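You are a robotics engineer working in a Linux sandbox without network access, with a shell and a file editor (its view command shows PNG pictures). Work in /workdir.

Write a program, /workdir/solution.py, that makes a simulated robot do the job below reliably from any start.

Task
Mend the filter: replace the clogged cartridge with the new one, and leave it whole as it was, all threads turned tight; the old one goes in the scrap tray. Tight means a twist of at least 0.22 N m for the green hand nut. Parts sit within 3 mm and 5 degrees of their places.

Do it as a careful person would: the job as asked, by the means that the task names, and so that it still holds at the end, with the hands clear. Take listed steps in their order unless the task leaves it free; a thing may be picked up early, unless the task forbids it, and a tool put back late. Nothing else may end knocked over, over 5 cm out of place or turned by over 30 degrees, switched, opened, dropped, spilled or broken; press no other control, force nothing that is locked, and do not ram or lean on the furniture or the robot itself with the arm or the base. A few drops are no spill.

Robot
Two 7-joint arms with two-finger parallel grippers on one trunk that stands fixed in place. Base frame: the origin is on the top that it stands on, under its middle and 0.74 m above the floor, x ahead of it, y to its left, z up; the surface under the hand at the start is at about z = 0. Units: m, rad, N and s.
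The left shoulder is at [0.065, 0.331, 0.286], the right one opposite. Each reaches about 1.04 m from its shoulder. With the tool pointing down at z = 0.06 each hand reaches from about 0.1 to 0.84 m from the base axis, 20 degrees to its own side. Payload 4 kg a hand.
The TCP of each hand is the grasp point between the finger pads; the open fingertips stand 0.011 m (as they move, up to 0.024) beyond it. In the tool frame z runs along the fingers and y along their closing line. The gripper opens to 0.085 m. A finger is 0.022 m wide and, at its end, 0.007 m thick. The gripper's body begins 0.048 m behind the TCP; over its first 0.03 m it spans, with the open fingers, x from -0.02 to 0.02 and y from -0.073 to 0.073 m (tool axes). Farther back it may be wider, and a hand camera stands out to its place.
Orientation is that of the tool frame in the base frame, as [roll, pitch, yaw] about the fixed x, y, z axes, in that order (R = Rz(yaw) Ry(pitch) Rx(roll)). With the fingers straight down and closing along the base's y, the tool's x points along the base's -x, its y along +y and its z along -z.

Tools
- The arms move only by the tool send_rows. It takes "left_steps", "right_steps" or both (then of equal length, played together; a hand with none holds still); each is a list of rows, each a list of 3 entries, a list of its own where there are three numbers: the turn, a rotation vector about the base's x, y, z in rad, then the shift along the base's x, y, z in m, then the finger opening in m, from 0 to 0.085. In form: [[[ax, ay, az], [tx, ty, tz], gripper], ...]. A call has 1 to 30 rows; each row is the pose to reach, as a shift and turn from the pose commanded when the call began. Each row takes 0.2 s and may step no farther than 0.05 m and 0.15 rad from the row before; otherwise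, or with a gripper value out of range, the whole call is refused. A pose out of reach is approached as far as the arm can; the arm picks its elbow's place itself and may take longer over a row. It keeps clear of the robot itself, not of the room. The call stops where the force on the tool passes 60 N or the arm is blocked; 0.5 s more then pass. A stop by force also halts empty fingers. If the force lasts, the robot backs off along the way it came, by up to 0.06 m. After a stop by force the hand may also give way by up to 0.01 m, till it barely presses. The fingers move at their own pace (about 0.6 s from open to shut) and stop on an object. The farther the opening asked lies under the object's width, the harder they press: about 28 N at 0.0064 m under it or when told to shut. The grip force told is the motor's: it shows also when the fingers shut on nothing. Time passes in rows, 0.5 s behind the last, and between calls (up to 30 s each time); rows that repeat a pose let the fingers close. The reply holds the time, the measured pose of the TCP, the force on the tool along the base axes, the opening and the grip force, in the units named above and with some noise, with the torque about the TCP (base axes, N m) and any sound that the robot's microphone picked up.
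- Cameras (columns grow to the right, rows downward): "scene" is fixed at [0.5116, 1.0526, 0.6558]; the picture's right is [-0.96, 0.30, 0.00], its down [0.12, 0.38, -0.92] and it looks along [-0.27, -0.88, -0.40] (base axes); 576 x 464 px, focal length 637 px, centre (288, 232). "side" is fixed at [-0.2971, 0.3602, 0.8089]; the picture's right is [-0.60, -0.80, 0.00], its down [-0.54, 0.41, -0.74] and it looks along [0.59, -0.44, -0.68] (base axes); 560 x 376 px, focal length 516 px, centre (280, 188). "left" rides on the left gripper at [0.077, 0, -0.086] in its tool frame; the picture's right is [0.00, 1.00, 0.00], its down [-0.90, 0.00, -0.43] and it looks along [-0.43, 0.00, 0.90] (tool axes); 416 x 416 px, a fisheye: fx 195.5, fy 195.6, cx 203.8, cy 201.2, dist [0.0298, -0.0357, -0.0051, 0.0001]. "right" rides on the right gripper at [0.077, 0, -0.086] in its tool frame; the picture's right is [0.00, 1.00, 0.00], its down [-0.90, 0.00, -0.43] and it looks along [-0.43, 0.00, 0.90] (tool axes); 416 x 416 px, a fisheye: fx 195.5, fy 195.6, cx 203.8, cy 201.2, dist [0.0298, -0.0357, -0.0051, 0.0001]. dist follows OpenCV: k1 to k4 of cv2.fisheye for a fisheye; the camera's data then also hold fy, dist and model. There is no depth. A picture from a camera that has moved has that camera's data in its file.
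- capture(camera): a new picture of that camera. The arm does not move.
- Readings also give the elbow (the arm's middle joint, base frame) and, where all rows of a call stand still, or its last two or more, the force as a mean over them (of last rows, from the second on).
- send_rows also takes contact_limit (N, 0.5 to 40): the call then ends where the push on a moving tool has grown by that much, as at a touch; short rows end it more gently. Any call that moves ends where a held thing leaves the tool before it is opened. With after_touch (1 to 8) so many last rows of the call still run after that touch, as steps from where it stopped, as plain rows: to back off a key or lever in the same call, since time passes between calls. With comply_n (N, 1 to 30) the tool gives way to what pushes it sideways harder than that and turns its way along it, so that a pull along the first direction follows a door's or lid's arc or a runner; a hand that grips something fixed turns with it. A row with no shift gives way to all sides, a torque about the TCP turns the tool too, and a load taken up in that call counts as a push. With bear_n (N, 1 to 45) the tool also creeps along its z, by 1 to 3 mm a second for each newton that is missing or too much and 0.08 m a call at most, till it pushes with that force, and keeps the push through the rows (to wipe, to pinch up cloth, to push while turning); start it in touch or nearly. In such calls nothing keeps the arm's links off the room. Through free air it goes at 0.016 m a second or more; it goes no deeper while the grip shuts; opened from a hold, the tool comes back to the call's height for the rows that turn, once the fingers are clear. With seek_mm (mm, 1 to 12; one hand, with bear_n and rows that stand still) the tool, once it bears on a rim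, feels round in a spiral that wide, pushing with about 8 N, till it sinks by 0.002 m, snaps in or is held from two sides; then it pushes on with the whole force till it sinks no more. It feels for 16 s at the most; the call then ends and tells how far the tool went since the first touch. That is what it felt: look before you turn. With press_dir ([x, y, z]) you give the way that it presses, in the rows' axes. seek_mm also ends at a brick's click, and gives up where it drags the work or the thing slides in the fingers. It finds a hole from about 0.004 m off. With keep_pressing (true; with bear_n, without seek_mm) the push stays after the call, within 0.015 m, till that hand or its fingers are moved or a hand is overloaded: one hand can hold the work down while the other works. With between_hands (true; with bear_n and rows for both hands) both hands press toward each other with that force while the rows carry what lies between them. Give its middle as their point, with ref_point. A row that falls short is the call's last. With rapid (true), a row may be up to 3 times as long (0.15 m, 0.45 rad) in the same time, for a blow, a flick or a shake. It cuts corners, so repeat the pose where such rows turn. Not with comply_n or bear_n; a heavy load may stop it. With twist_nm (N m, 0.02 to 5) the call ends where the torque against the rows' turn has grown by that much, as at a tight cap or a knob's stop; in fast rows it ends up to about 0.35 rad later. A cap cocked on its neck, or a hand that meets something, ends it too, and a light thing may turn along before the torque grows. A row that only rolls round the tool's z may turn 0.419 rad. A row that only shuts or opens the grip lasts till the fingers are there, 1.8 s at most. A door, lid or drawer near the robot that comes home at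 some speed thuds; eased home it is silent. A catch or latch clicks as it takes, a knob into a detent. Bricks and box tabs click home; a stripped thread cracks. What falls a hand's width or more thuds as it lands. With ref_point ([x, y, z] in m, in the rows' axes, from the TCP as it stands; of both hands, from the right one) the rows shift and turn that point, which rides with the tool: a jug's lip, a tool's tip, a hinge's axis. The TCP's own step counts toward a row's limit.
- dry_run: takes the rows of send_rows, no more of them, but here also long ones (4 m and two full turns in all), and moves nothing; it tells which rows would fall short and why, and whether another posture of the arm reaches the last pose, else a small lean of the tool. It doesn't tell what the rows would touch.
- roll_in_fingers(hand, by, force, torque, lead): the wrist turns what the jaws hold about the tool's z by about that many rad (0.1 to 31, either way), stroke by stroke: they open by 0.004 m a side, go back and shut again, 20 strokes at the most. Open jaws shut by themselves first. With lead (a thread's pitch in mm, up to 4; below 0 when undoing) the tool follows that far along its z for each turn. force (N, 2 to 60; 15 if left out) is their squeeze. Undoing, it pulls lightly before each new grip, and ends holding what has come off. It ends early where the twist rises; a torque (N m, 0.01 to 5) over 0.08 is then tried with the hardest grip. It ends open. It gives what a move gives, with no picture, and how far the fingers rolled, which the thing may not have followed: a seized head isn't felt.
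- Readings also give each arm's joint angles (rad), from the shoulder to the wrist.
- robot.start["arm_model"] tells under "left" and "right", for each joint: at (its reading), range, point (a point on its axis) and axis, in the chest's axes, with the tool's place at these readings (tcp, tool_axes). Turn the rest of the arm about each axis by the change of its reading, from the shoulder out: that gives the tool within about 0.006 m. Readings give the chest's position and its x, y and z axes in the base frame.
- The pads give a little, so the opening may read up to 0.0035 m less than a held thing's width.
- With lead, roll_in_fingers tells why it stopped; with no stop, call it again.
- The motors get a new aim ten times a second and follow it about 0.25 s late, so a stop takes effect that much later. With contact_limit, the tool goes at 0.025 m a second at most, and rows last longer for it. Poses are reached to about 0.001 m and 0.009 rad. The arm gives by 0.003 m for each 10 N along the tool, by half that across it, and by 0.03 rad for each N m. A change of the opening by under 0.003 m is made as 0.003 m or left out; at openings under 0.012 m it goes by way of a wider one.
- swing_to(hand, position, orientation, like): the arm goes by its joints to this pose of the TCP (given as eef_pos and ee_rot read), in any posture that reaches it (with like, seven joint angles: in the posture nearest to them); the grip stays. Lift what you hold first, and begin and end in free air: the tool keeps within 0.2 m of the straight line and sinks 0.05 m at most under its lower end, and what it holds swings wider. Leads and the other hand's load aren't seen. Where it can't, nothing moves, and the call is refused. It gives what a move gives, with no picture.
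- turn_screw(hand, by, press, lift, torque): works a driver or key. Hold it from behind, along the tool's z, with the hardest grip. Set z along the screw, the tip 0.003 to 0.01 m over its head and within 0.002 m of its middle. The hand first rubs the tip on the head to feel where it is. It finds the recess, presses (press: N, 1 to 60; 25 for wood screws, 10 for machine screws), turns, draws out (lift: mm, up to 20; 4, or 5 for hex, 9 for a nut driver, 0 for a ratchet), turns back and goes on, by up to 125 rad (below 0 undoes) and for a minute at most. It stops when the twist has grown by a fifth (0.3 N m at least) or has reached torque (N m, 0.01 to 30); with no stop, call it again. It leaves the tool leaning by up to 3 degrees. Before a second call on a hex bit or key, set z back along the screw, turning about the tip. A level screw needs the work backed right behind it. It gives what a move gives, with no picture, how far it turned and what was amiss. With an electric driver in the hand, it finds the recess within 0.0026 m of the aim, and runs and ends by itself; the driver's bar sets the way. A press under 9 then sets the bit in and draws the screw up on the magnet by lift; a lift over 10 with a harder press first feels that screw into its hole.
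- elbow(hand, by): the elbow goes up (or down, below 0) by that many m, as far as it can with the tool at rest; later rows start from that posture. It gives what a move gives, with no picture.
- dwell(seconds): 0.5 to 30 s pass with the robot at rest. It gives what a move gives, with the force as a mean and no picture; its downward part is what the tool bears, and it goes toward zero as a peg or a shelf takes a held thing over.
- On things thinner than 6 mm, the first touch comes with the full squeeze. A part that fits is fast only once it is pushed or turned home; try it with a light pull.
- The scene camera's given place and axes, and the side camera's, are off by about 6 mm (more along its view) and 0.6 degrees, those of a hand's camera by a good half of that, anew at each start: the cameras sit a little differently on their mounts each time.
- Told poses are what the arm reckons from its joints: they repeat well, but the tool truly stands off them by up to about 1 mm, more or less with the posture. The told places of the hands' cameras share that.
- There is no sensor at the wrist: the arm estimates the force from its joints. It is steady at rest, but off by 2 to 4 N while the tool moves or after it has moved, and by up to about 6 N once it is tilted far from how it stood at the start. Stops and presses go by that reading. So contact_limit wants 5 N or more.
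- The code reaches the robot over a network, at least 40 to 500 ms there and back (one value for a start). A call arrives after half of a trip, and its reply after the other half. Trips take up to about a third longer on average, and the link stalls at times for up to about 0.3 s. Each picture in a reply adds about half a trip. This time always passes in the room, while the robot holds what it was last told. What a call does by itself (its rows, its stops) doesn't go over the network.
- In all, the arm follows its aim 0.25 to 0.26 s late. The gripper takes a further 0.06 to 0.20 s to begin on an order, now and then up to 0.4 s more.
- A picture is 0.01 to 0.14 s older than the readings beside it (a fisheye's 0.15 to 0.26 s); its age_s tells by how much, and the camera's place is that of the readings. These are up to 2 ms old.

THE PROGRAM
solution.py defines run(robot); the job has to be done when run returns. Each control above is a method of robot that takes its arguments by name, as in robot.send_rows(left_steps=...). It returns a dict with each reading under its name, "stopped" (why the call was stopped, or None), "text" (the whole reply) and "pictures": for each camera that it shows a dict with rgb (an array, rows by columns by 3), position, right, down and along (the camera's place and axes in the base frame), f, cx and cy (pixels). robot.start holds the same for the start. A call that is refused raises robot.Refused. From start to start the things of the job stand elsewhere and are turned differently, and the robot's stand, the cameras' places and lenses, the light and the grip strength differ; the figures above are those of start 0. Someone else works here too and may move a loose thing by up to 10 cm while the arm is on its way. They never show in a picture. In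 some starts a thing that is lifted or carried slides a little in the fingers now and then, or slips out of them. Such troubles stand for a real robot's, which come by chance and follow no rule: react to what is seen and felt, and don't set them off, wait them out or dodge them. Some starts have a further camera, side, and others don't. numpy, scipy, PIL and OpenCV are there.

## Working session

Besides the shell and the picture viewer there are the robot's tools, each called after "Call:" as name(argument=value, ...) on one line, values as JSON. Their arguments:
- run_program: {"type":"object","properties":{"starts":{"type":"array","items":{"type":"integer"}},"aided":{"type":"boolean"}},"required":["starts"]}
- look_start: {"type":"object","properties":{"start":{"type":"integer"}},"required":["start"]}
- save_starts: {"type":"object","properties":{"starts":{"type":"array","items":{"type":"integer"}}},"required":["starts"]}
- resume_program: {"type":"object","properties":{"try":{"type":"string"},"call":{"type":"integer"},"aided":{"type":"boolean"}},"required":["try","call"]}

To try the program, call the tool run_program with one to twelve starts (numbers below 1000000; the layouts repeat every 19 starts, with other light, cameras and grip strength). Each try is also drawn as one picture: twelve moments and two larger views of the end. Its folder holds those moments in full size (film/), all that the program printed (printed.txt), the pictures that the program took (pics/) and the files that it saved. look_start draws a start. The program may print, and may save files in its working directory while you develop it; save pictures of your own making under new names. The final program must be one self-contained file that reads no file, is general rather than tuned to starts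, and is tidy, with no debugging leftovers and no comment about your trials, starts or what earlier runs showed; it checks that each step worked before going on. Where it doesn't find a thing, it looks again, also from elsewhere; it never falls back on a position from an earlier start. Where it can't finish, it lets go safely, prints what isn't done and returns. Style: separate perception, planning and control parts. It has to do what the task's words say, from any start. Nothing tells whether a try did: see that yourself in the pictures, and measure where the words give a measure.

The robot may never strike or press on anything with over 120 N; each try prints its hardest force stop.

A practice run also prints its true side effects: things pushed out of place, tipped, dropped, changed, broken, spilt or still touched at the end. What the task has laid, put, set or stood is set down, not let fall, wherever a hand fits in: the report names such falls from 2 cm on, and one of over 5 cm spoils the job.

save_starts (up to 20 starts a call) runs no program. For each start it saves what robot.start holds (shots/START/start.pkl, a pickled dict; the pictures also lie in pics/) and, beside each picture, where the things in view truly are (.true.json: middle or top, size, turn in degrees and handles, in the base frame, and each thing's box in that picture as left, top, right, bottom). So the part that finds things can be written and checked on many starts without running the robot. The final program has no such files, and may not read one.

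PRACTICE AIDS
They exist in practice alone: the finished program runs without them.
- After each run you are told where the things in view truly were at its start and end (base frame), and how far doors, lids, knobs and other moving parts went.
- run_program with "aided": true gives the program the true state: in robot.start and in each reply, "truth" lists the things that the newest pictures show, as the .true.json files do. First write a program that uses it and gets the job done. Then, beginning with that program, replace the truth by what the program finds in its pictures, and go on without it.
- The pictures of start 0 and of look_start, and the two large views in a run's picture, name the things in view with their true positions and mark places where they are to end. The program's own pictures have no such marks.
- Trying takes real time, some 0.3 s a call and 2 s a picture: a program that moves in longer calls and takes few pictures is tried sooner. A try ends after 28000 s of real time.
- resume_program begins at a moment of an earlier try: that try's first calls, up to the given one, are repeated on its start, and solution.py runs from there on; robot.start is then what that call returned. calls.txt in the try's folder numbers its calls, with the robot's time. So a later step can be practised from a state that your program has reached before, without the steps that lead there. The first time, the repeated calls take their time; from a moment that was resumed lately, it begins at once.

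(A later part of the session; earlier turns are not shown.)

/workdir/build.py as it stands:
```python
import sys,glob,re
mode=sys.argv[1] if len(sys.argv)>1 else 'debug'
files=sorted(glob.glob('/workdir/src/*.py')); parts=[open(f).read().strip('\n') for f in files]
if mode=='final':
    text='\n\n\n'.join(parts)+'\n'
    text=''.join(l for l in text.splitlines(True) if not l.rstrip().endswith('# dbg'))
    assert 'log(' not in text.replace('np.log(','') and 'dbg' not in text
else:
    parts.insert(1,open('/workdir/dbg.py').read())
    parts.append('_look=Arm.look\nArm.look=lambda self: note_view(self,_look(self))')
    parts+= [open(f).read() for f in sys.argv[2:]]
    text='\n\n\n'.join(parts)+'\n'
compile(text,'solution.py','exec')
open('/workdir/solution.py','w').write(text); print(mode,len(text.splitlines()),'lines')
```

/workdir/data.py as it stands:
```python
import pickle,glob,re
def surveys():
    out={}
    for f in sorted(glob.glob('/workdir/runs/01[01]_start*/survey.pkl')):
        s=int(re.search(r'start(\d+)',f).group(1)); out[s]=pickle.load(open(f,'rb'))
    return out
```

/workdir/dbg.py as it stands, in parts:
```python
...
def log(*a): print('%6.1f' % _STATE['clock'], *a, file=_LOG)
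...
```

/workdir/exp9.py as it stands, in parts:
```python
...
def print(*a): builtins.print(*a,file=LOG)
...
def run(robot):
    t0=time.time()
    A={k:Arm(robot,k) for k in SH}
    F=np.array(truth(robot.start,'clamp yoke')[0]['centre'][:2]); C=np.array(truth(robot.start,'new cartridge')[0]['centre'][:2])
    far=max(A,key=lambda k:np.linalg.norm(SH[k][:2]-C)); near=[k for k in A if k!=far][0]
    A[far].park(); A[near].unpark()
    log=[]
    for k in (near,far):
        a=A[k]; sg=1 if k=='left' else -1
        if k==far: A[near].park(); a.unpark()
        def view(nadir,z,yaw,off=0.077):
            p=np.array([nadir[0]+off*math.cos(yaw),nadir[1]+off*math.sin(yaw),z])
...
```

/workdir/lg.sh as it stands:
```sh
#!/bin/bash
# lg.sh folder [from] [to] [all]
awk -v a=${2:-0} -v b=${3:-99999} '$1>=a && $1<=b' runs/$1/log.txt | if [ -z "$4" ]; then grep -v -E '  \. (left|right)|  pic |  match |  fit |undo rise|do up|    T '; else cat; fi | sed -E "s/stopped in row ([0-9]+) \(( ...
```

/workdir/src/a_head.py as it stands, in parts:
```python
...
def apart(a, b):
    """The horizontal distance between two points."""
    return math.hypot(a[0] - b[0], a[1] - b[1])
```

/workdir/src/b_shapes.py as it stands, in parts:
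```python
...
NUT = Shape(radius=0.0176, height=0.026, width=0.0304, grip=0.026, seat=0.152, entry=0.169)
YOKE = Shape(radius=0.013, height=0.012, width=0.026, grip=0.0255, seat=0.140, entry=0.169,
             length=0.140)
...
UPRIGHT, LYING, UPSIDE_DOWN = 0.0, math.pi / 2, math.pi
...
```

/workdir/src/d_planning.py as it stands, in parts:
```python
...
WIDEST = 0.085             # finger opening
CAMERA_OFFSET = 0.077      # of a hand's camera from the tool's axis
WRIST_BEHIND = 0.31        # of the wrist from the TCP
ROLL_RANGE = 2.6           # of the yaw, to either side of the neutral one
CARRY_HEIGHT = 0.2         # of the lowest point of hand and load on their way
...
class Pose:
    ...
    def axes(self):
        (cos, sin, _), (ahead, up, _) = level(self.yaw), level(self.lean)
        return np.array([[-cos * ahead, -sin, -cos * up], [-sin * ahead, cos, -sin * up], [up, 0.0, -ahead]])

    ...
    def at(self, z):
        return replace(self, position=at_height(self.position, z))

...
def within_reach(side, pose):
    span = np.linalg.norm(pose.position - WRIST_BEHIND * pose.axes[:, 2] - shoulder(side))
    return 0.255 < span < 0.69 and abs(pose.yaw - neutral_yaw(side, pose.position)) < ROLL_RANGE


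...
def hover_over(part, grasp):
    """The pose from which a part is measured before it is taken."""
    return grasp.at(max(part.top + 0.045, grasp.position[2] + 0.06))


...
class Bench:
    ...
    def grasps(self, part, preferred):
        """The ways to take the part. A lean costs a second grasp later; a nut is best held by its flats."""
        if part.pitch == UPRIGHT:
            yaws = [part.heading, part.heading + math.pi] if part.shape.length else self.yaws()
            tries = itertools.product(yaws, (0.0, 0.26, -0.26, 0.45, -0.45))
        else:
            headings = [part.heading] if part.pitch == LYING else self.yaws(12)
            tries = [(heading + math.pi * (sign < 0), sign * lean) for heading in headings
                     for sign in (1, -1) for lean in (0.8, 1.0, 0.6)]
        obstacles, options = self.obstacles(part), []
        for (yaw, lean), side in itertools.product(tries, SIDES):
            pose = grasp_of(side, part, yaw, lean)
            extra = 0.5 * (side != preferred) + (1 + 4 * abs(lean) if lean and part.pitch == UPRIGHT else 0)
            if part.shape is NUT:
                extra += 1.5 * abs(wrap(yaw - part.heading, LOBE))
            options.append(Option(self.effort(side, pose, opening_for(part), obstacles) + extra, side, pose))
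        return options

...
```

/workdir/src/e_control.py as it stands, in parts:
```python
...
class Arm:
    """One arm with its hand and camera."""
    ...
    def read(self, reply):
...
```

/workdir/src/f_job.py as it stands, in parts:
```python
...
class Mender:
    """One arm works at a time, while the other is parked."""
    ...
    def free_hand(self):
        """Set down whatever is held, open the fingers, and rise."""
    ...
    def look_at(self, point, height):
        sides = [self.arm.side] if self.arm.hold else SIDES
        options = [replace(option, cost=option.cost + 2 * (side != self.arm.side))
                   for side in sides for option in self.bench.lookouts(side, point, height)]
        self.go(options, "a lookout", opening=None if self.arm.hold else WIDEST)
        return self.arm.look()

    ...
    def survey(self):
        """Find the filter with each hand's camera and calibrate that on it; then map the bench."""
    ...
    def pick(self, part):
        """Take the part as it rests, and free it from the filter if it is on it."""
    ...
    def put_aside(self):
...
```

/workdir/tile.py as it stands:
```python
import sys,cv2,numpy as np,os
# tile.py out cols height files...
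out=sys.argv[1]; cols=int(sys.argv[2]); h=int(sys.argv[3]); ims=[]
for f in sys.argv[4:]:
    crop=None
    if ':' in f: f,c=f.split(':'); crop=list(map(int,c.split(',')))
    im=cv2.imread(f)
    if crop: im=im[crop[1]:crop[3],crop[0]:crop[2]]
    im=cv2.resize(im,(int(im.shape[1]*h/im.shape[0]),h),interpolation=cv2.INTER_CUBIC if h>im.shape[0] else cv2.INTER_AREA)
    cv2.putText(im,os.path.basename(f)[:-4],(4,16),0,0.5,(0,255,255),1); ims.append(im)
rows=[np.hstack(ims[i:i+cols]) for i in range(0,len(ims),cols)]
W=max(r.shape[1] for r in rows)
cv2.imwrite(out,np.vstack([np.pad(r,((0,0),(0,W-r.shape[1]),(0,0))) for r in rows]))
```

View /workdir/v/a.png

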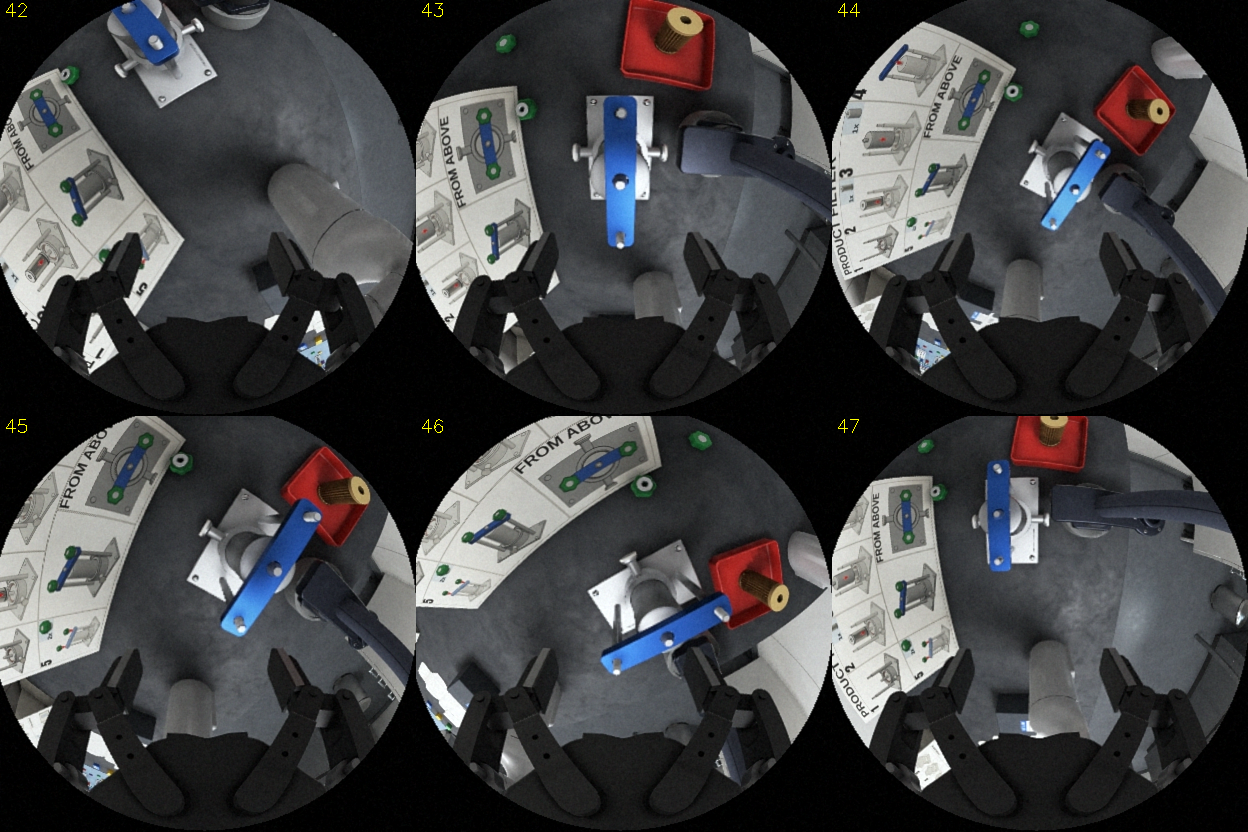

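```bash
cd /workdir && grep -l "slipped" runs/012*/log.txt; W=170 ./lg.sh 012_start49 893 912 all | sed -E 's/elb \[[^]]*\]//; s/tw .* q7 [-0-9.]*//' | grep -v "match\|fit " | tail -22; t=$(grep "slipped" runs/012_start52/log.txt | head -1 | awk '{print $1}'); echo $t;  W=170 ./lg.sh 012_start52 $(echo "$t-22" | bc) $t all | sed -E 's/elb \[[^]]*\]//; s/tw .* q7 [-0-9.]*//' | grep -v "match\|fit " | tail -22
```

```text
runs/012_start49/log.txt
runs/012_start52/log.txt
 893.0         . left [141.2 -36.8 188.5] yaw -17 lean -0 gap 50.5 gf 0.2 F [-0.1, 0.5, -0.4]   
 894.2         . left [139.4 -35.7 186.3] yaw -18 lean 0 gap 50.5 gf 0.1 F [0.0, 0.2, 0.1]   
 895.8         . left [139.2 -36.2 186.4] yaw -18 lean 0 gap 30.5 gf 29.7 F [-1.3, -1.9, 0.7]   
 899.5         . left [138.8 -36.2 186.7] yaw 223 lean -0 gap 30.5 gf 29.0 F [0.9, 1.7, -1.1]   
 899.5         T green hand nut [0.139, -0.036, 0.173] yaw 103.0 tilt 0
 900.9         . left [139.3 -35.6 190.1] yaw 223 lean 0 gap 30.5 gf 29.3 F [-0.5, 0.7, -1.2]   
 900.9         T green hand nut [0.139, -0.036, 0.177] yaw 103.0 tilt 0
 900.9   undo rise 3.4 gap 30.5
 902.2         . left [139.3 -36.6 204. ] yaw 223 lean -0 gap 30.5 gf 31.1 F [-0.5, 0.6, -1.4]   
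 902.2         T green hand nut [0.14, -0.037, 0.182] yaw 103.0 tilt 1
 902.2   go the filter left cost 0.44 [140.6 -37.  186.4] yaw 105 lean 0 3
 903.8         . left [139.  -35.9 233.5] yaw 223 lean 0 gap 30.5 gf 28.0 F [0.2, 1.0, -0.7]   
 903.8         T green hand nut [0.138, -0.037, 0.197] yaw 103.0 tilt 15
 903.8     elbow [-0.121   0.1261  0.6071]
 906.6         . left [139.1 -35.9 233.6] yaw 223 lean 0 gap 30.5 gf 27.1 F [0.1, 1.2, -0.5]   
 910.1         . left [140.7 -36.8 233.4] yaw 122 lean 0 gap 17.3 gf 0.1 F [0.1, 0.5, -1.5]  stopped in row 14 (left hand): the he
 910.1         T green hand nut [0.21, -0.038, 0.04] yaw -10.0 tilt 56
 910.1 TROUBLE the right nut slipped out of the fingers
 911.5         . left [140.7 -36.8 233.3] yaw 122 lean 0 gap 42.1 gf 0.0 F [0.3, 0.5, -1.6]   
 911.5         T green hand nut [0.287, -0.053, 0.013] yaw -148.0 tilt 180
244.9
 608.9 TROUBLE no hand gets to the new cartridge
 614.5     dry right hand would fall short: row 5, 6, 7 (row 5: the arm would meet the robot's body; short by 0.013 m and 0.489 rad; another posture of the arm reaches th
 614.5     dry right hand would fall short: row 3, 4, 5 (row 3: the arm would meet the other arm; short by 0.006 m and 0.017 rad; no clear posture reaches the last pose f
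 614.5     dry right hand would fall short: row 5, 6, 7 (row 5: the arm would meet the robot's body; short by 0.014 m and 0.524 rad; another posture of the arm reaches th
 614.5     dry right hand would fall short: row 3, 4, 5 (row 3: the arm would meet the other arm; short by 0.008 m and 0.017 rad; no clear posture reaches the last pose f
 614.5     dry right hand would fall short: row 5, 6, 7 (row 5: the arm would meet the robot's body; short by 0.022 m and 0.838 rad; no clear posture reaches the last pos
 614.5     dry right hand would fall short: row 3, 4, 5 (row 3: the arm would meet the other arm; short by 0.02 m and 0.035 rad; no clear posture reaches the last pose fr
 614.5 TROUBLE no hand gets to the new cartridge
 620.2     dry right hand would fall short: row 5, 6, 7 (row 5: the arm would meet the robot's body; short by 0.013 m and 0.489 rad; another posture of the arm reaches th
 620.2     dry right hand would fall short: row 3, 4, 5 (row 3: the arm would meet the other arm; short by 0.006 m and 0.017 rad; no clear posture reaches the last pose f
 620.2     dry right hand would fall short: row 5, 6, 7 (row 5: the arm would meet the robot's body; short by 0.014 m and 0.524 rad; another posture of the arm reaches th
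 620.2     dry right hand would fall short: row 3, 4, 5 (row 3: the arm would meet the other arm; short by 0.008 m and 0.017 rad; no clear posture reaches the last pose f
 620.2     dry right hand would fall short: row 5, 6, 7 (row 5: the arm would meet the robot's body; short by 0.022 m and 0.838 rad; no clear posture reaches the last pos
 620.2     dry right hand would fall short: row 3, 4, 5 (row 3: the arm would meet the other arm; short by 0.02 m and 0.035 rad; no clear posture reaches the last pose fr
 620.2 TROUBLE no hand gets to the new cartridge
 625.9     dry right hand would fall short: row 5, 6, 7 (row 5: the arm would meet the robot's body; short by 0.013 m and 0.489 rad; another posture of the arm reaches th
 625.9     dry right hand would fall short: row 3, 4, 5 (row 3: the arm would meet the other arm; short by 0.006 m and 0.017 rad; no clear posture reaches the last pose f
 625.9     dry right hand would fall short: row 5, 6, 7 (row 5: the arm would meet the robot's body; short by 0.014 m and 0.524 rad; another posture of the arm reaches th
 625.9     dry right hand would fall short: row 3, 4, 5 (row 3: the arm would meet the other arm; short by 0.008 m and 0.017 rad; no clear posture reaches the last pose f
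 625.9     dry right hand would fall short: row 5, 6, 7 (row 5: the arm would meet the robot's body; short by 0.022 m and 0.838 rad; no clear posture reaches the last pos
 625.9     dry right hand would fall short: row 3, 4, 5 (row 3: the arm would meet the other arm; short by 0.02 m and 0.035 rad; no clear posture reaches the last pose fr
 625.9 TROUBLE no hand gets to the new cartridgebash: bc: command not found
```

```bash
cd /workdir && W=170 ./lg.sh 012_start52 228 250 all | sed -E 's/elb \[[^]]*\]//; s/tw .* q7 [-0-9.]*//' | grep -v "match\|fit " | tail -26; grep "stopped in row 14" runs/012_start49/log.txt | cut -c130-500; grep -i -l "left the\|held thing\|slid" runs/01[01]*/log.txt runs/01[01]*/printed.txt
```

```text
 231.4         . left [188.8  15.  185. ] yaw 232 lean 0 gap 30.5 gf 36.9 F [3.0, -1.6, -0.1]   
 231.4         T green hand nut [0.189, 0.014, 0.173] yaw 53.0 tilt 0
 232.9         . left [188.8  15.4 188.5] yaw 232 lean -0 gap 30.5 gf 36.5 F [3.4, -3.1, 0.5]   
 232.9         T green hand nut [0.189, 0.014, 0.176] yaw 53.0 tilt 0
 232.9   undo rise 3.5 gap 30.5
 234.5         . left [188.1  16.3 203. ] yaw 232 lean -0 gap 30.5 gf 36.8 F [-1.2, -1.1, -1.8]   
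 234.5         T green hand nut [0.188, 0.016, 0.191] yaw 53.0 tilt 1
 234.5   go a free spot left cost 0.54 [ 390.3 -103.6   25.4] yaw 135 lean -0 3
 237.5         . left [188.7  16.  232.8] yaw 232 lean -0 gap 30.5 gf 37.1 F [0.8, -0.1, -1.6]   
 237.5         T green hand nut [0.188, 0.015, 0.22] yaw 53.0 tilt 0
 237.5     elbow [-0.1032  0.1091  0.6049]
 240.6         . left [188.5  16.  232. ] yaw 232 lean -0 gap 30.5 gf 36.9 F [0.3, -1.0, 0.9]   
 240.6         T green hand nut [0.188, 0.015, 0.219] yaw 53.0 tilt 0
 244.9         . left [ 390.4 -104.3  154.9] yaw 135 lean -0 gap 20.4 gf 0.1 F [-0.6, -0.1, 1.7]  stopped in row 18 (left hand): the
 244.9         T green hand nut [0.39, -0.103, 0.019] yaw -44.0 tilt 0
 244.9 TROUBLE the right nut slipped out of the fingers
 246.6         . left [ 390.3 -104.2  154.7] yaw 135 lean 0 gap 45.6 gf 0.1 F [-0.3, 0.3, 1.3]   
 246.6         T green hand nut [0.39, -0.103, 0.013] yaw -44.0 tilt 0
 248.2         . left [ 390.  -103.9  229.9] yaw 135 lean 0 gap 45.6 gf 0.0 F [0.5, -0.3, 0.3]   
 248.2   go a lookout left cost 0.01 [352.1 -37.5 300. ] yaw 120 lean 0 3
 249.8         . left [ 390.3 -103.6  229.9] yaw 135 lean 0 gap 45.6 gf 0.0 F [0.3, 0.6, 2.4]   
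246 stopped in row 14 (left hand): the held thing left the tool; the commanded pose is now the measured one 
runs/011_start31/log.txt
runs/011_start35/log.txt
```

```bash
cd /workdir && grep -n -B3 -A6 "held thing" runs/011_start35/log.txt | cut -c1-260 | head -40; grep -n -B3 -A4 "held thing" runs/011_start31/log.txt | cut -c1-260 | head -30; python tile.py v/a.png 2 416 runs/011_start35/pics/059_right.png runs/011_start35/pics/060_scene.png
```

```text
54-down right t 78.7 [0.0388 0.1858 0.0849] 318.2 -0.0 gap 0.0604 0.2 F [ 2.9 -0.8  0.4] q7 0.222 elb [ 0.2  -0.03  0.55] (array([-0.7, -0.5, 36.9]), [0.039, 0.185, 0.048], 7.0, 0) None
55-shut right t 80.5 [0.0388 0.1858 0.085 ] 318.2 -0.0 gap 0.0414 34.6 F [ 2.8 -1.   0.9] q7 0.222 elb [ 0.2  -0.03  0.55] (array([-0. ,  0.3, 37. ]), [0.039, 0.186, 0.048], 7.0, 0) None
56-lift right t 82.0 [0.0393 0.1847 0.1198] 318.2 -0.0 gap 0.0414 34.4 F [ 1.3 -0.1  0.6] q7 0.243 elb [ 0.2  -0.05  0.56] (array([-0.3,  0.7, 48.8]), [0.04, 0.185, 0.071], 3.0, 1) None
57:lift STOP right t 83.9 [0.039  0.1848 0.276 ] 318.2 0.1 gap 0.03 0.0 F [ 2.1 -0.4  1.4] q7 0.372 elb [ 0.19 -0.09  0.61] (array([-26.2,  68.4, 255.1]), [0.104, 0.219, 0.021], -68.0, 90) stopped in row 6 (right hand): the held thing left the tool; the comman
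58-clock: 83.9
59-left_eef_pos: [0.4279, 0.3112, 0.8105]
60-left_ee_rot: [-3.141, -0.99, -0.051]
61-left_ft_force: [1.2, -0.2, 1.6]
62-left_torque: [0.03, 0.3, 0.07]
63-left_finger_gap: 0.0851
87-hover right t 134.6 [0.1308 0.1842 0.1498] 216.0 0.1 gap 0.0608 0.1 F [1.4 0.5 1.7] q7 -1.087 elb [ 0.18 -0.09  0.61] (array([-2.000e-01, -1.000e-01,  1.018e+02]), [0.131, 0.184, 0.048], 176.0, 0) None
88-down right t 136.1 [0.1311 0.1836 0.0846] 216.5 0.0 gap 0.0608 0.0 F [1.6 0.  0.8] q7 -1.11 elb [ 0.18 -0.06  0.59] (array([ 0.2, -0.2, 36.6]), [0.131, 0.184, 0.048], 176.0, 0) None
89-shut right t 137.5 [0.1311 0.1837 0.0849] 216.5 0.0 gap 0.0409 38.0 F [1.3 0.1 1.9] q7 -1.11 elb [ 0.18 -0.06  0.59] (array([ 0.1, -0.2, 36.9]), [0.131, 0.184, 0.048], 177.0, 0) None
90:lift STOP right t 138.6 [0.1311 0.1842 0.1202] 216.4 0.0 gap 0.0297 0.1 F [0.7 0.3 0.4] q7 -1.086 elb [ 0.18 -0.08  0.6 ] (array([ 2.6, -4.9, 72.2]), [0.13, 0.19, 0.048], -170.0, 0) stopped in row 3 (right hand): the held thing left the tool; the commanded 
91-clock: 138.6
92-left_eef_pos: [0.4278, 0.3113, 0.8109]
93-left_ee_rot: [-3.142, -0.993, -0.05]
94-left_ft_force: [1.5, -2.4, 2.2]
```

View /workdir/v/a.png

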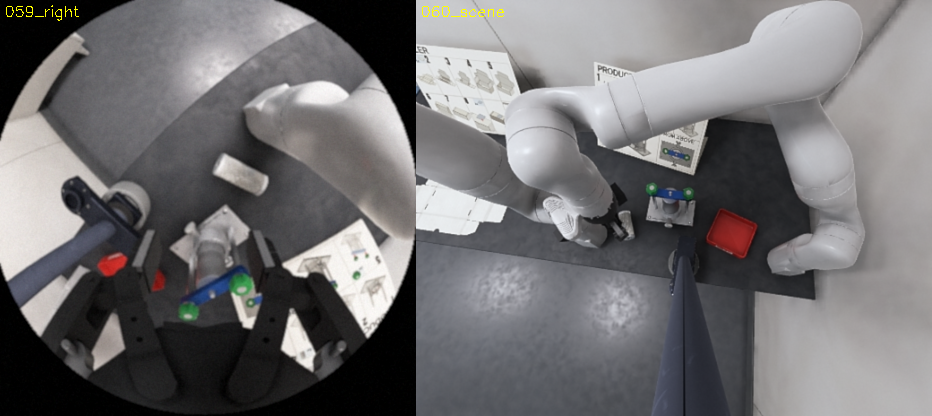

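```bash
cd /workdir && python - <<'E'
p='src/d_planning.py'; s=open(p).read()
s=s.replace("return 0.255 < span < 0.69","return 0.24 < span < 0.69")
s=s.replace('''            tries = itertools.product(yaws, (0.0, 0.26, -0.26, 0.45, -0.45))''','''            leans = (0.0, 0.3, -0.3, 0.45, -0.45, 0.6, -0.6, 0.8, -0.8) if part.foot < 0.02 else (0.0,)
            tries = itertools.product(yaws, leans)''')
s=s.replace('''CAMERA_OFFSET = 0.077      # of a hand's camera from the tool's axis
''','''CAMERA_OFFSET = 0.077      # of a hand's camera from the tool's axis
CAMERA_BEHIND = 0.086      # the TCP
''')
s=s.replace('''    return grasp.at(max(part.top + 0.045, grasp.position[2] + 0.06))''','''    camera = grasp.axes[2] @ [CAMERA_OFFSET, 0.0, -CAMERA_BEHIND]
    return grasp.at(max(part.top + 0.13 - camera, grasp.position[2] + 0.06))''')
open(p,'w').write(s)
from data import surveys
import json
T={}
for st,(logs,t) in surveys().items():
    c=[x['centre'] for x in t if x['name']=='new cartridge'][0] if isinstance(t,list) else t
    T[st%19]=c
print(T)
open('hooks/layout.py','w').write('''_LAYOUTS = %r
def _layout(robot):
    c = [t['centre'] for t in robot.start['truth'] if t['name'] == 'new cartridge']
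    return min(_LAYOUTS, key=lambda k: apart(_LAYOUTS[k], c[0])) if c else -1
''' % T)
E
cat > hooks/drop.py <<'E'
import random as _random
_DROP = {'rows': None}
_rows = Arm.rows; _reaches = Arm.reaches
def _drop_rows(self, poses, position, axes):
    rows = _rows(self, poses, position, axes)
    if self.hold and _DROP['rows'] is not None and not _DROP.get('dry') and _DROP.get('part') is self.hold.part:
        for row in rows:
            _DROP['rows'] -= 1
            if _DROP['rows'] < 0: row[2] = self.hold.part.shape.width + 0.014
        if _DROP['rows'] < 0:
            rows = rows + [rows[-1]] * max(0, 6 + _DROP['rows']); _DROP['rows'] = None; log('HOOK drops', self.hold.part.name)
    return rows
def _dry(self, way):
    _DROP['dry'] = True
    try: return _reaches(self, way)
    finally: _DROP['dry'] = False
Arm.rows = _drop_rows; Arm.reaches = _dry
E
cat > hooks/collect.py <<'E'
_NAMES = {'yoke': 'clamp yoke', 'bell': 'filter bell', 'right nut': 'green hand nut', 'left nut': 'green hand nut'}
_run = run
def run(robot):
    lay = _layout(robot); print('layout', lay)
    if lay in (14, 8, 16, 4, 1): return _run(robot)
    _random.seed(lay); m = Mender(robot); m.survey()
    def truth_of(part):
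        m.arm.read(robot.capture(camera='scene')); ts = [t for t in _STATE['reply']['truth'] if t['name'] == _NAMES.get(part.name, part.name) and 'centre' in t]
        if part.shape is NUT:
            other = [n for n in m.nuts if n is not part][0]; ts = [t for t in ts if np.linalg.norm(np.array(t['centre']) - other.centre) > 0.015]
        return ts[0] if ts else None
    for part in (*m.nuts, m.yoke, m.bell, m.old, m.new):
        try:
            m.pick(part); _DROP.update(part=part, rows=_random.randint(1, 11)); m.put_aside()
        except Trouble as e: log('TROUBLE', e)
        m.free_hand(); at = part.centre.copy(); log('DROPPED', part.name, at)
        for point in (at, at + [0.08, 0.06, 0]):
            with suppress(Trouble): m.look_at(point, 0.3)
        t = truth_of(part); print(part.name, at.round(2), t and (t['centre'], t['yaw'], t['tilt'])); log('REST', part.name, t)
        if not t or t['centre'][2] < -0.05: continue
        part.lost = False; part.centre = np.array(t['centre']); part.pitch = min((UPRIGHT, LYING, UPSIDE_DOWN), key=lambda p: abs(p - math.radians(t['tilt'])))
        part.heading = math.radians(t['yaw'] + (90 if part.pitch == LYING and part.shape is not YOKE else 0))
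        for h in (0.22, part.top + 0.08):
            with suppress(Trouble): m.look_at(part.centre, h)
        if part.centre[2] > 0.08 and part is not m.old: break
E
python build.py debug hooks/layout.py hooks/drop.py hooks/collect.py
```

```text
{0: [0.27, 0.208, 0.048], 1: [0.27, 0.219, 0.048], 2: [0.228, 0.16, 0.048], 3: [0.284, 0.1, 0.048], 4: [0.089, 0.076, 0.048], 5: [0.192, 0.224, 0.048], 6: [0.321, 0.136, 0.048], 7: [0.186, 0.186, 0.048], 8: [0.157, -0.246, 0.048], 9: [0.162, 0.231, 0.048], 10: [0.213, 0.279, 0.048], 11: [0.224, -0.007, 0.048], 12: [0.133, 0.182, 0.048], 13: [0.077, 0.153, 0.048], 14: [0.057, 0.237, 0.048], 15: [0.218, 0.196, 0.048], 16: [0.039, 0.185, 0.048], 17: [0.135, -0.212, 0.048], 18: [0.156, 0.149, 0.048]}
debug 1396 lines
```

Call:
run_program(starts=[71,84,54,42,39,40,41,43,44,45,47,55], aided=true)

```text
start 71: the program ran to its end; ended at 995 s after 519 calls; force stops 0; side effects: none; picture: runs/014_start71/film.png
truly, at the start (base frame, m): new cartridge middle [0.057, 0.237, 0.048], turned 146.0 degrees; filter bell middle [0.189, 0.07, 0.101], turned -90.0 degrees; clamp yoke middle [0.189, 0.07, 0.146], turned -90.0 degrees; green hand nut middle [0.189, 0.126, 0.165], turned -90.0 degrees; green hand nut middle [0.189, 0.014, 0.165], turned -90.0 degrees; scrap tray top [0.225, -0.172, 0.004], turned 82.0 degrees; filter leaflet middle [0.393, 0.228, 0.133], turned -71.0 degrees; label feeder middle [0.19, 0.575, 0.038], turned -90.0 degrees; label middle [0.145, 0.575, 0.075], turned -90.0 degrees
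truly, at the end (base frame, m): new cartridge middle [0.189, 0.07, 0.088], turned 162.0 degrees; filter bell middle [0.19, 0.07, 0.1], turned 31.0 degrees; clamp yoke middle [0.19, 0.07, 0.146], turned -90.0 degrees; green hand nut middle [0.189, 0.126, 0.165], turned 170.0 degrees; green hand nut middle [0.189, 0.014, 0.165], turned -134.0 degrees; clogged cartridge middle [0.227, -0.175, 0.052], turned -105.0 degrees; scrap tray top [0.225, -0.172, 0.004], turned 82.0 degrees
layout 14
The filter is mended.

start 84: the program ran to its end; ended at 574 s after 333 calls; force stops 0; side effects: none; picture: runs/014_start84/film.png
truly, at the start (base frame, m): new cartridge middle [0.157, -0.246, 0.048], turned 153.0 degrees; filter bell middle [0.111, -0.07, 0.101], turned 90.0 degrees; clamp yoke middle [0.111, -0.07, 0.146], turned 90.0 degrees; green hand nut middle [0.111, -0.126, 0.165], turned 90.0 degrees; green hand nut middle [0.111, -0.014, 0.165], turned 90.0 degrees; scrap tray top [0.181, 0.138, 0.004], turned -113.0 degrees; label middle [0.155, -0.575, 0.075], turned 90.0 degrees
truly, at the end (base frame, m): new cartridge middle [-0.045, -0.167, 0.02], turned 160.0 degrees; filter bell middle [0.23, -0.16, 0.061], turned 90.0 degrees; clamp yoke middle [0.297, -0.314, 0.006], turned 90.0 degrees; green hand nut middle [0.267, -0.078, 0.013], turned 45.0 degrees; green hand nut middle [0.282, 0.016, 0.013], turned 90.0 degrees; clogged cartridge middle [0.182, 0.141, 0.052], turned 90.0 degrees; scrap tray top [0.181, 0.138, 0.004], turned -113.0 degrees
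truly, parts that move: mailer right inner wall turns from 90 (shut) to 0 (open) degrees: 0 at the start, 0 to 0 on the way, 0 at the end; mailer right wall top turns from 90 (shut) to 0 (open) degrees: 0 at the start, 0 to 0 on the way, 0 at the end
layout 8
Trouble: the new cartridge slipped out of the fingers.
Trouble: the left arm did not get where it was sent (stopped in row 8 (left hand): the arm was blocked (upper arm on something outside); the commanded pose is now the measured one).
Trouble: no hand gets to the new cartridge.
Trouble: no hand gets to the new cartridge.
Trouble: no hand gets to the new cartridge.
Trouble: no hand gets to the new cartridge.
Not done: fit the new cartridge; fit the bell; fit the yoke; screw on the right nut; screw on the left nut; check that the right nut is tight; check that the left nut is tight; check that the clogged cartridge is in the tray.

start 54: the program ran to its end; ended at 1158 s after 629 calls; force stops 0; side effects: none; picture: runs/014_start54/film.png
truly, at the start (base frame, m): new cartridge middle [0.039, 0.185, 0.048], turned 7.0 degrees; filter bell middle [0.189, 0.07, 0.101], turned -90.0 degrees; clamp yoke middle [0.189, 0.07, 0.146], turned -90.0 degrees; green hand nut middle [0.189, 0.126, 0.165], turned -90.0 degrees; green hand nut middle [0.189, 0.014, 0.165], turned -90.0 degrees; scrap tray top [0.128, -0.152, 0.004], turned 71.0 degrees; filter leaflet middle [0.485, 0.19, 0.133], turned -102.0 degrees; label feeder middle [0.19, 0.575, 0.038], turned -90.0 degrees; label middle [0.145, 0.575, 0.075], turned -90.0 degrees
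truly, at the end (base frame, m): new cartridge middle [0.189, 0.07, 0.088], turned -68.0 degrees; filter bell middle [0.189, 0.071, 0.1], turned -104.0 degrees; clamp yoke middle [0.19, 0.07, 0.146], turned 90.0 degrees; green hand nut middle [0.189, 0.126, 0.165], turned -130.0 degrees; green hand nut middle [0.189, 0.014, 0.165], turned 167.0 degrees; clogged cartridge middle [0.127, -0.151, 0.052], turned -91.0 degrees; scrap tray top [0.128, -0.152, 0.004], turned 71.0 degrees
truly, parts that move: mailer right inner wall turns from 90 (shut) to 0 (open) degrees: 0 at the start, 0 to 0 on the way, 0 at the end; mailer right wall top turns from 90 (shut) to 0 (open) degrees: 0 at the start, 0 to 0 on the way, 0 at the end; mailer right lid wing turns from 90 (shut) to 0 (open) degrees: 0 at the start, 0 to 0 on the way, 0 at the end; mailer right back ear turns from 90 (shut) to 0 (open) degrees: 0 at the start, 0 to 0 on the way, 0 at the end; mailer right outer wall turns from 90 (shut) to 0 (open) degrees: -0 at the start, -0 to -0 on the way, -0 at the end
layout 16
Trouble: the fingers met something on their way to the yoke.
Trouble: the yoke cannot be taken upright.
Trouble: the yoke slipped out of the fingers.
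The filter is mended.

start 42: the program ran to its end; ended at 1075 s after 569 calls; force stops 0; side effects: none; picture: runs/014_start42/film.png
truly, at the start (base frame, m): new cartridge middle [0.089, 0.076, 0.048], turned 141.0 degrees; filter bell middle [0.189, 0.02, 0.101], turned -90.0 degrees; clamp yoke middle [0.189, 0.02, 0.146], turned -90.0 degrees; green hand nut middle [0.189, 0.076, 0.165], turned -90.0 degrees; green hand nut middle [0.189, -0.036, 0.165], turned -90.0 degrees; scrap tray top [0.203, -0.202, 0.004], turned 118.0 degrees; filter leaflet middle [0.421, 0.179, 0.133], turned -88.0 degrees; scrap tray middle [0.203, -0.202, 0.018], turned -62.0 degrees
truly, at the end (base frame, m): new cartridge middle [0.189, 0.02, 0.088], turned 20.0 degrees; filter bell middle [0.188, 0.02, 0.1], turned -86.0 degrees; clamp yoke middle [0.189, 0.019, 0.146], turned -90.0 degrees; green hand nut middle [0.189, 0.076, 0.165], turned 104.0 degrees; green hand nut middle [0.189, -0.036, 0.165], turned -133.0 degrees; clogged cartridge middle [0.204, -0.205, 0.052], turned -106.0 degrees; scrap tray top [0.203, -0.202, 0.004], turned 118.0 degrees
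layout 4
Trouble: the bell slipped out of the fingers.
Trouble: the bell slipped out of the fingers.
The filter is mended.

start 39: the program ran to its end; ended at 997 s after 551 calls; force stops 0; side effects: none; picture: runs/014_start39/film.png
truly, at the start (base frame, m): new cartridge middle [0.27, 0.219, 0.048], turned 87.0 degrees; filter bell middle [0.189, 0.07, 0.101], turned -90.0 degrees; clamp yoke middle [0.189, 0.07, 0.146], turned -90.0 degrees; green hand nut middle [0.189, 0.126, 0.165], turned -90.0 degrees; green hand nut middle [0.189, 0.014, 0.165], turned -90.0 degrees; scrap tray top [0.133, -0.161, 0.004], turned 97.0 degrees; filter leaflet middle [0.462, 0.175, 0.133], turned -84.0 degrees; label feeder middle [0.19, 0.575, 0.038], turned -90.0 degrees; label middle [0.144, 0.575, 0.075], turned -90.0 degrees
truly, at the end (base frame, m): new cartridge middle [0.188, 0.07, 0.088], turned 68.0 degrees; filter bell middle [0.189, 0.07, 0.1], turned -61.0 degrees; clamp yoke middle [0.19, 0.07, 0.146], turned -90.0 degrees; green hand nut middle [0.189, 0.126, 0.165], turned -84.0 degrees; green hand nut middle [0.189, 0.014, 0.165], turned -130.0 degrees; clogged cartridge middle [0.127, -0.165, 0.052], turned -90.0 degrees; scrap tray top [0.133, -0.161, 0.004], turned 97.0 degrees
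truly, parts that move: mailer right inner wall turns from 90 (shut) to 0 (open) degrees: 0 at the start, 0 to 0 on the way, 0 at the end; mailer right wall top turns from 90 (shut) to 0 (open) degrees: 0 at the start, 0 to 0 on the way, 0 at the end; mailer right lid wing turns from 90 (shut) to 0 (open) degrees: 0 at the start, 0 to 0 on the way, 0 at the end; mailer right back ear turns from 90 (shut) to 0 (open) degrees: 0 at the start, 0 to 0 on the way, 0 at the end
layout 1
The filter is mended.

start 40: the program crashed; ended at 231 s after 127 calls; force stops 0; side effects: none; picture: runs/014_start40/film.png
truly, at the start (base frame, m): new cartridge middle [0.228, 0.16, 0.048], turned -36.0 degrees; filter bell middle [0.139, 0.02, 0.101], turned -90.0 degrees; clamp yoke middle [0.139, 0.02, 0.146], turned -90.0 degrees; green hand nut middle [0.139, 0.076, 0.165], turned -90.0 degrees; green hand nut middle [0.139, -0.036, 0.165], turned -90.0 degrees; scrap tray top [0.269, -0.095, 0.004], turned 89.0 degrees; filter leaflet middle [0.428, 0.256, 0.133], turned -86.0 degrees; scrap tray middle [0.269, -0.095, 0.018], turned -91.0 degrees
truly, at the end (base frame, m): new cartridge middle [0.228, 0.16, 0.048], turned -36.0 degrees; filter bell middle [0.139, 0.02, 0.101], turned -90.0 degrees; clamp yoke middle [0.139, 0.02, 0.146], turned -90.0 degrees; green hand nut middle [0.139, 0.076, 0.165], turned -90.0 degrees; green hand nut middle [0.309, -0.069, 0.019], turned 53.0 degrees; scrap tray top [0.274, -0.095, 0.004], turned 87.0 degrees; filter leaflet middle [0.428, 0.256, 0.133], turned -86.0 degrees; scrap tray middle [0.274, -0.095, 0.018], turned -93.0 degrees
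layout 2
Traceback (most recent call last):
  File "solution.py", line 1389, in run
    t = truth_of(part); print(part.name, at.round(2), t and (t['centre'], t['yaw'], t['tilt'])); log('REST', part.name, t)
  File "solution.py", line 1378, in truth_of
    m.arm.read(robot.capture(camera='scene')); ts = [t for t in _STATE['reply']['truth'] if t['name'] == _NAMES.get(part.name, part.name) and 'centre' in t]
    ~~~~~~~~~~^^^^^^^^^^^^^^^^^^^^^^^^^^^^^^^
  File "solution.py", line 810, in read
    self.position, self.elbow = reading("eef_pos"), reading("elbow")
                                ~~~~~~~^^^^^^^^^^^
  File "solution.py", line 808, in reading
    return np.array(reply[f"{self.side}_{name}"], float)
                    ~~~~~^^^^^^^^^^^^^^^^^^^^^^^
KeyError: 'left_eef_pos'

start 41: the program crashed; ended at 244 s after 128 calls; force stops 0; side effects: none; picture: runs/014_start41/film.png
truly, at the start (base frame, m): new cartridge middle [0.284, 0.1, 0.048], turned 138.0 degrees; filter bell middle [0.189, -0.03, 0.101], turned -90.0 degrees; clamp yoke middle [0.189, -0.03, 0.146], turned -90.0 degrees; green hand nut middle [0.189, 0.026, 0.165], turned -90.0 degrees; green hand nut middle [0.189, -0.086, 0.165], turned -90.0 degrees; scrap tray top [0.34, -0.118, 0.004], turned 57.0 degrees; filter leaflet middle [0.472, 0.208, 0.133], turned -87.0 degrees; scrap tray middle [0.34, -0.118, 0.018], turned -123.0 degrees
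truly, at the end (base frame, m): new cartridge middle [0.284, 0.1, 0.048], turned 138.0 degrees; filter bell middle [0.189, -0.03, 0.101], turned -90.0 degrees; clamp yoke middle [0.189, -0.03, 0.146], turned -90.0 degrees; green hand nut middle [0.189, 0.026, 0.165], turned -90.0 degrees; green hand nut middle [0.214, -0.14, 0.015], turned -73.0 degrees; scrap tray top [0.341, -0.118, 0.004], turned 57.0 degrees; scrap tray middle [0.341, -0.118, 0.018], turned -123.0 degrees
layout 3
Traceback (most recent call last):
  File "solution.py", line 1389, in run
    t = truth_of(part); print(part.name, at.round(2), t and (t['centre'], t['yaw'], t['tilt'])); log('REST', part.name, t)
  File "solution.py", line 1378, in truth_of
    m.arm.read(robot.capture(camera='scene')); ts = [t for t in _STATE['reply']['truth'] if t['name'] == _NAMES.get(part.name, part.name) and 'centre' in t]
    ~~~~~~~~~~^^^^^^^^^^^^^^^^^^^^^^^^^^^^^^^
  File "solution.py", line 810, in read
    self.position, self.elbow = reading("eef_pos"), reading("elbow")
                                ~~~~~~~^^^^^^^^^^^
  File "solution.py", line 808, in reading
    return np.array(reply[f"{self.side}_{name}"], float)
                    ~~~~~^^^^^^^^^^^^^^^^^^^^^^^
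KeyError: 'left_eef_pos'

start 43: the program crashed; ended at 220 s after 128 calls; force stops 0; side effects: none; picture: runs/014_start43/film.png
truly, at the start (base frame, m): new cartridge middle [0.192, 0.224, 0.048], turned -124.0 degrees; filter bell middle [0.189, -0.03, 0.101], turned -90.0 degrees; clamp yoke middle [0.189, -0.03, 0.146], turned -90.0 degrees; green hand nut middle [0.189, 0.026, 0.165], turned -90.0 degrees; green hand nut middle [0.189, -0.086, 0.165], turned -90.0 degrees; scrap tray top [0.211, -0.273, 0.004], turned 87.0 degrees; filter leaflet middle [0.424, 0.251, 0.133], turned -87.0 degrees; scrap tray middle [0.211, -0.273, 0.018], turned -93.0 degrees
truly, at the end (base frame, m): new cartridge middle [0.192, 0.224, 0.048], turned -124.0 degrees; filter bell middle [0.189, -0.03, 0.101], turned -90.0 degrees; clamp yoke middle [0.189, -0.03, 0.146], turned -90.0 degrees; green hand nut middle [0.189, 0.026, 0.165], turned -90.0 degrees; green hand nut middle [0.311, -0.096, 0.013], turned -29.0 degrees; scrap tray top [0.211, -0.273, 0.004], turned 87.0 degrees; filter leaflet middle [0.424, 0.251, 0.133], turned -87.0 degrees
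layout 5
Traceback (most recent call last):
  File "solution.py", line 1389, in run
    t = truth_of(part); print(part.name, at.round(2), t and (t['centre'], t['yaw'], t['tilt'])); log('REST', part.name, t)
  File "solution.py", line 1378, in truth_of
    m.arm.read(robot.capture(camera='scene')); ts = [t for t in _STATE['reply']['truth'] if t['name'] == _NAMES.get(part.name, part.name) and 'centre' in t]
    ~~~~~~~~~~^^^^^^^^^^^^^^^^^^^^^^^^^^^^^^^
  File "solution.py", line 810, in read
    self.position, self.elbow = reading("eef_pos"), reading("elbow")
                                ~~~~~~~^^^^^^^^^^^
  File "solution.py", line 808, in reading
    return np.array(reply[f"{self.side}_{name}"], float)
                    ~~~~~^^^^^^^^^^^^^^^^^^^^^^^
KeyError: 'left_eef_pos'

start 44: the program crashed; ended at 223 s after 129 calls; force stops 0; side effects: none; picture: runs/014_start44/film.png
truly, at the start (base frame, m): new cartridge middle [0.321, 0.137, 0.048], turned 69.0 degrees; filter bell middle [0.189, 0.07, 0.101], turned -90.0 degrees; clamp yoke middle [0.189, 0.07, 0.146], turned -90.0 degrees; green hand nut middle [0.189, 0.126, 0.165], turned -90.0 degrees; green hand nut middle [0.189, 0.014, 0.165], turned -90.0 degrees; scrap tray top [0.206, -0.124, 0.004], turned 97.0 degrees; filter leaflet middle [0.522, 0.199, 0.133], turned -94.0 degrees
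truly, at the end (base frame, m): new cartridge middle [0.321, 0.137, 0.048], turned 69.0 degrees; filter bell middle [0.189, 0.07, 0.101], turned -90.0 degrees; clamp yoke middle [0.189, 0.07, 0.146], turned -90.0 degrees; green hand nut middle [0.189, 0.126, 0.165], turned -90.0 degrees; green hand nut middle [0.296, 0.327, 0.013], turned -7.0 degrees; scrap tray top [0.206, -0.124, 0.004], turned 97.0 degrees; label middle [0.144, 0.575, 0.075], turned -90.0 degrees; label feeder middle [0.19, 0.575, 0.038], turned -90.0 degrees; filter leaflet middle [0.522, 0.199, 0.133], turned -94.0 degrees
layout 6
Traceback (most recent call last):
  File "solution.py", line 1389, in run
    t = truth_of(part); print(part.name, at.round(2), t and (t['centre'], t['yaw'], t['tilt'])); log('REST', part.name, t)
  File "solution.py", line 1378, in truth_of
    m.arm.read(robot.capture(camera='scene')); ts = [t for t in _STATE['reply']['truth'] if t['name'] == _NAMES.get(part.name, part.name) and 'centre' in t]
    ~~~~~~~~~~^^^^^^^^^^^^^^^^^^^^^^^^^^^^^^^
  File "solution.py", line 810, in read
    self.position, self.elbow = reading("eef_pos"), reading("elbow")
                                ~~~~~~~^^^^^^^^^^^
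  File "solution.py", line 808, in reading
    return np.array(reply[f"{self.side}_{name}"], float)
                    ~~~~~^^^^^^^^^^^^^^^^^^^^^^^
KeyError: 'left_eef_pos'

start 45: the program crashed; ended at 264 s after 125 calls; force stops 0; side effects: none; picture: runs/014_start45/film.png
truly, at the start (base frame, m): new cartridge middle [0.186, 0.186, 0.048], turned -166.0 degrees; filter bell middle [0.189, -0.03, 0.101], turned -90.0 degrees; clamp yoke middle [0.189, -0.03, 0.146], turned -90.0 degrees; green hand nut middle [0.189, 0.026, 0.165], turned -90.0 degrees; green hand nut middle [0.189, -0.086, 0.165], turned -90.0 degrees; scrap tray top [0.211, -0.225, 0.004], turned 68.0 degrees; filter leaflet middle [0.46, 0.198, 0.133], turned -98.0 degrees; scrap tray middle [0.211, -0.225, 0.018], turned -112.0 degrees
truly, at the end (base frame, m): new cartridge middle [0.186, 0.186, 0.048], turned -166.0 degrees; filter bell middle [0.189, -0.03, 0.101], turned -90.0 degrees; clamp yoke middle [0.189, -0.03, 0.146], turned -90.0 degrees; green hand nut middle [0.189, 0.026, 0.165], turned -90.0 degrees; green hand nut middle [0.271, -0.108, 0.013], turned 3.0 degrees; scrap tray top [0.211, -0.225, 0.004], turned 68.0 degrees; filter leaflet middle [0.46, 0.198, 0.133], turned -98.0 degrees; scrap tray middle [0.211, -0.225, 0.018], turned -112.0 degrees
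layout 7
Traceback (most recent call last):
  File "solution.py", line 1389, in run
    t = truth_of(part); print(part.name, at.round(2), t and (t['centre'], t['yaw'], t['tilt'])); log('REST', part.name, t)
  File "solution.py", line 1378, in truth_of
    m.arm.read(robot.capture(camera='scene')); ts = [t for t in _STATE['reply']['truth'] if t['name'] == _NAMES.get(part.name, part.name) and 'centre' in t]
    ~~~~~~~~~~^^^^^^^^^^^^^^^^^^^^^^^^^^^^^^^
  File "solution.py", line 810, in read
    self.position, self.elbow = reading("eef_pos"), reading("elbow")
                                ~~~~~~~^^^^^^^^^^^
  File "solution.py", line 808, in reading
    return np.array(reply[f"{self.side}_{name}"], float)
                    ~~~~~^^^^^^^^^^^^^^^^^^^^^^^
KeyError: 'left_eef_pos'

start 47: the program crashed; ended at 221 s after 124 calls; force stops 0; side effects: none; picture: runs/014_start47/film.png
truly, at the start (base frame, m): new cartridge middle [0.162, 0.231, 0.048], turned 64.0 degrees; filter bell middle [0.189, 0.07, 0.101], turned -90.0 degrees; clamp yoke middle [0.189, 0.07, 0.146], turned -90.0 degrees; green hand nut middle [0.189, 0.126, 0.165], turned -90.0 degrees; green hand nut middle [0.189, 0.014, 0.165], turned -90.0 degrees; scrap tray top [0.331, -0.134, 0.004], turned 112.0 degrees; filter leaflet middle [0.456, 0.218, 0.133], turned -78.0 degrees
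truly, at the end (base frame, m): new cartridge middle [0.162, 0.231, 0.048], turned 64.0 degrees; filter bell middle [0.189, 0.07, 0.101], turned -90.0 degrees; clamp yoke middle [0.189, 0.07, 0.146], turned -90.0 degrees; green hand nut middle [0.189, 0.126, 0.165], turned -90.0 degrees; green hand nut middle [0.162, -0.087, 0.013], turned -4.0 degrees; scrap tray top [0.331, -0.134, 0.004], turned 112.0 degrees; scrap tray middle [0.331, -0.134, 0.018], turned -68.0 degrees; filter leaflet middle [0.456, 0.218, 0.133], turned -78.0 degrees
layout 9
Traceback (most recent call last):
  File "solution.py", line 1389, in run
    t = truth_of(part); print(part.name, at.round(2), t and (t['centre'], t['yaw'], t['tilt'])); log('REST', part.name, t)
  File "solution.py", line 1378, in truth_of
    m.arm.read(robot.capture(camera='scene')); ts = [t for t in _STATE['reply']['truth'] if t['name'] == _NAMES.get(part.name, part.name) and 'centre' in t]
    ~~~~~~~~~~^^^^^^^^^^^^^^^^^^^^^^^^^^^^^^^
  File "solution.py", line 810, in read
    self.position, self.elbow = reading("eef_pos"), reading("elbow")
                                ~~~~~~~^^^^^^^^^^^
  File "solution.py", line 808, in reading
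    return np.array(reply[f"{self.side}_{name}"], float)
                    ~~~~~^^^^^^^^^^^^^^^^^^^^^^^
KeyError: 'left_eef_pos'

start 55: the program crashed; ended at 217 s after 125 calls; force stops 0; side effects: none; picture: runs/014_start55/film.png
truly, at the start (base frame, m): new cartridge middle [0.135, -0.212, 0.048], turned 41.0 degrees; filter bell middle [0.111, -0.07, 0.101], turned 90.0 degrees; clamp yoke middle [0.111, -0.07, 0.146], turned 90.0 degrees; green hand nut middle [0.111, -0.126, 0.165], turned 90.0 degrees; green hand nut middle [0.111, -0.014, 0.165], turned 90.0 degrees; scrap tray top [0.199, 0.096, 0.004], turned -115.0 degrees; label middle [0.155, -0.575, 0.075], turned 90.0 degrees
truly, at the end (base frame, m): new cartridge middle [0.135, -0.212, 0.048], turned 41.0 degrees; filter bell middle [0.111, -0.07, 0.101], turned 90.0 degrees; clamp yoke middle [0.111, -0.07, 0.146], turned 90.0 degrees; green hand nut middle [0.18, -0.103, 0.013], turned 130.0 degrees; green hand nut middle [0.111, -0.014, 0.165], turned 90.0 degrees; scrap tray top [0.199, 0.096, 0.004], turned -115.0 degrees; scrap tray middle [0.199, 0.096, 0.018], turned 65.0 degrees
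layout 17
Traceback (most recent call last):
  File "solution.py", line 1389, in run
    t = truth_of(part); print(part.name, at.round(2), t and (t['centre'], t['yaw'], t['tilt'])); log('REST', part.name, t)
  File "solution.py", line 1378, in truth_of
    m.arm.read(robot.capture(camera='scene')); ts = [t for t in _STATE['reply']['truth'] if t['name'] == _NAMES.get(part.name, part.name) and 'centre' in t]
    ~~~~~~~~~~^^^^^^^^^^^^^^^^^^^^^^^^^^^^^^^
  File "solution.py", line 810, in read
    self.position, self.elbow = reading("eef_pos"), reading("elbow")
                                ~~~~~~~^^^^^^^^^^^
  File "solution.py", line 808, in reading
    return np.array(reply[f"{self.side}_{name}"], float)
                    ~~~~~^^^^^^^^^^^^^^^^^^^^^^^
KeyError: 'right_eef_pos'
```

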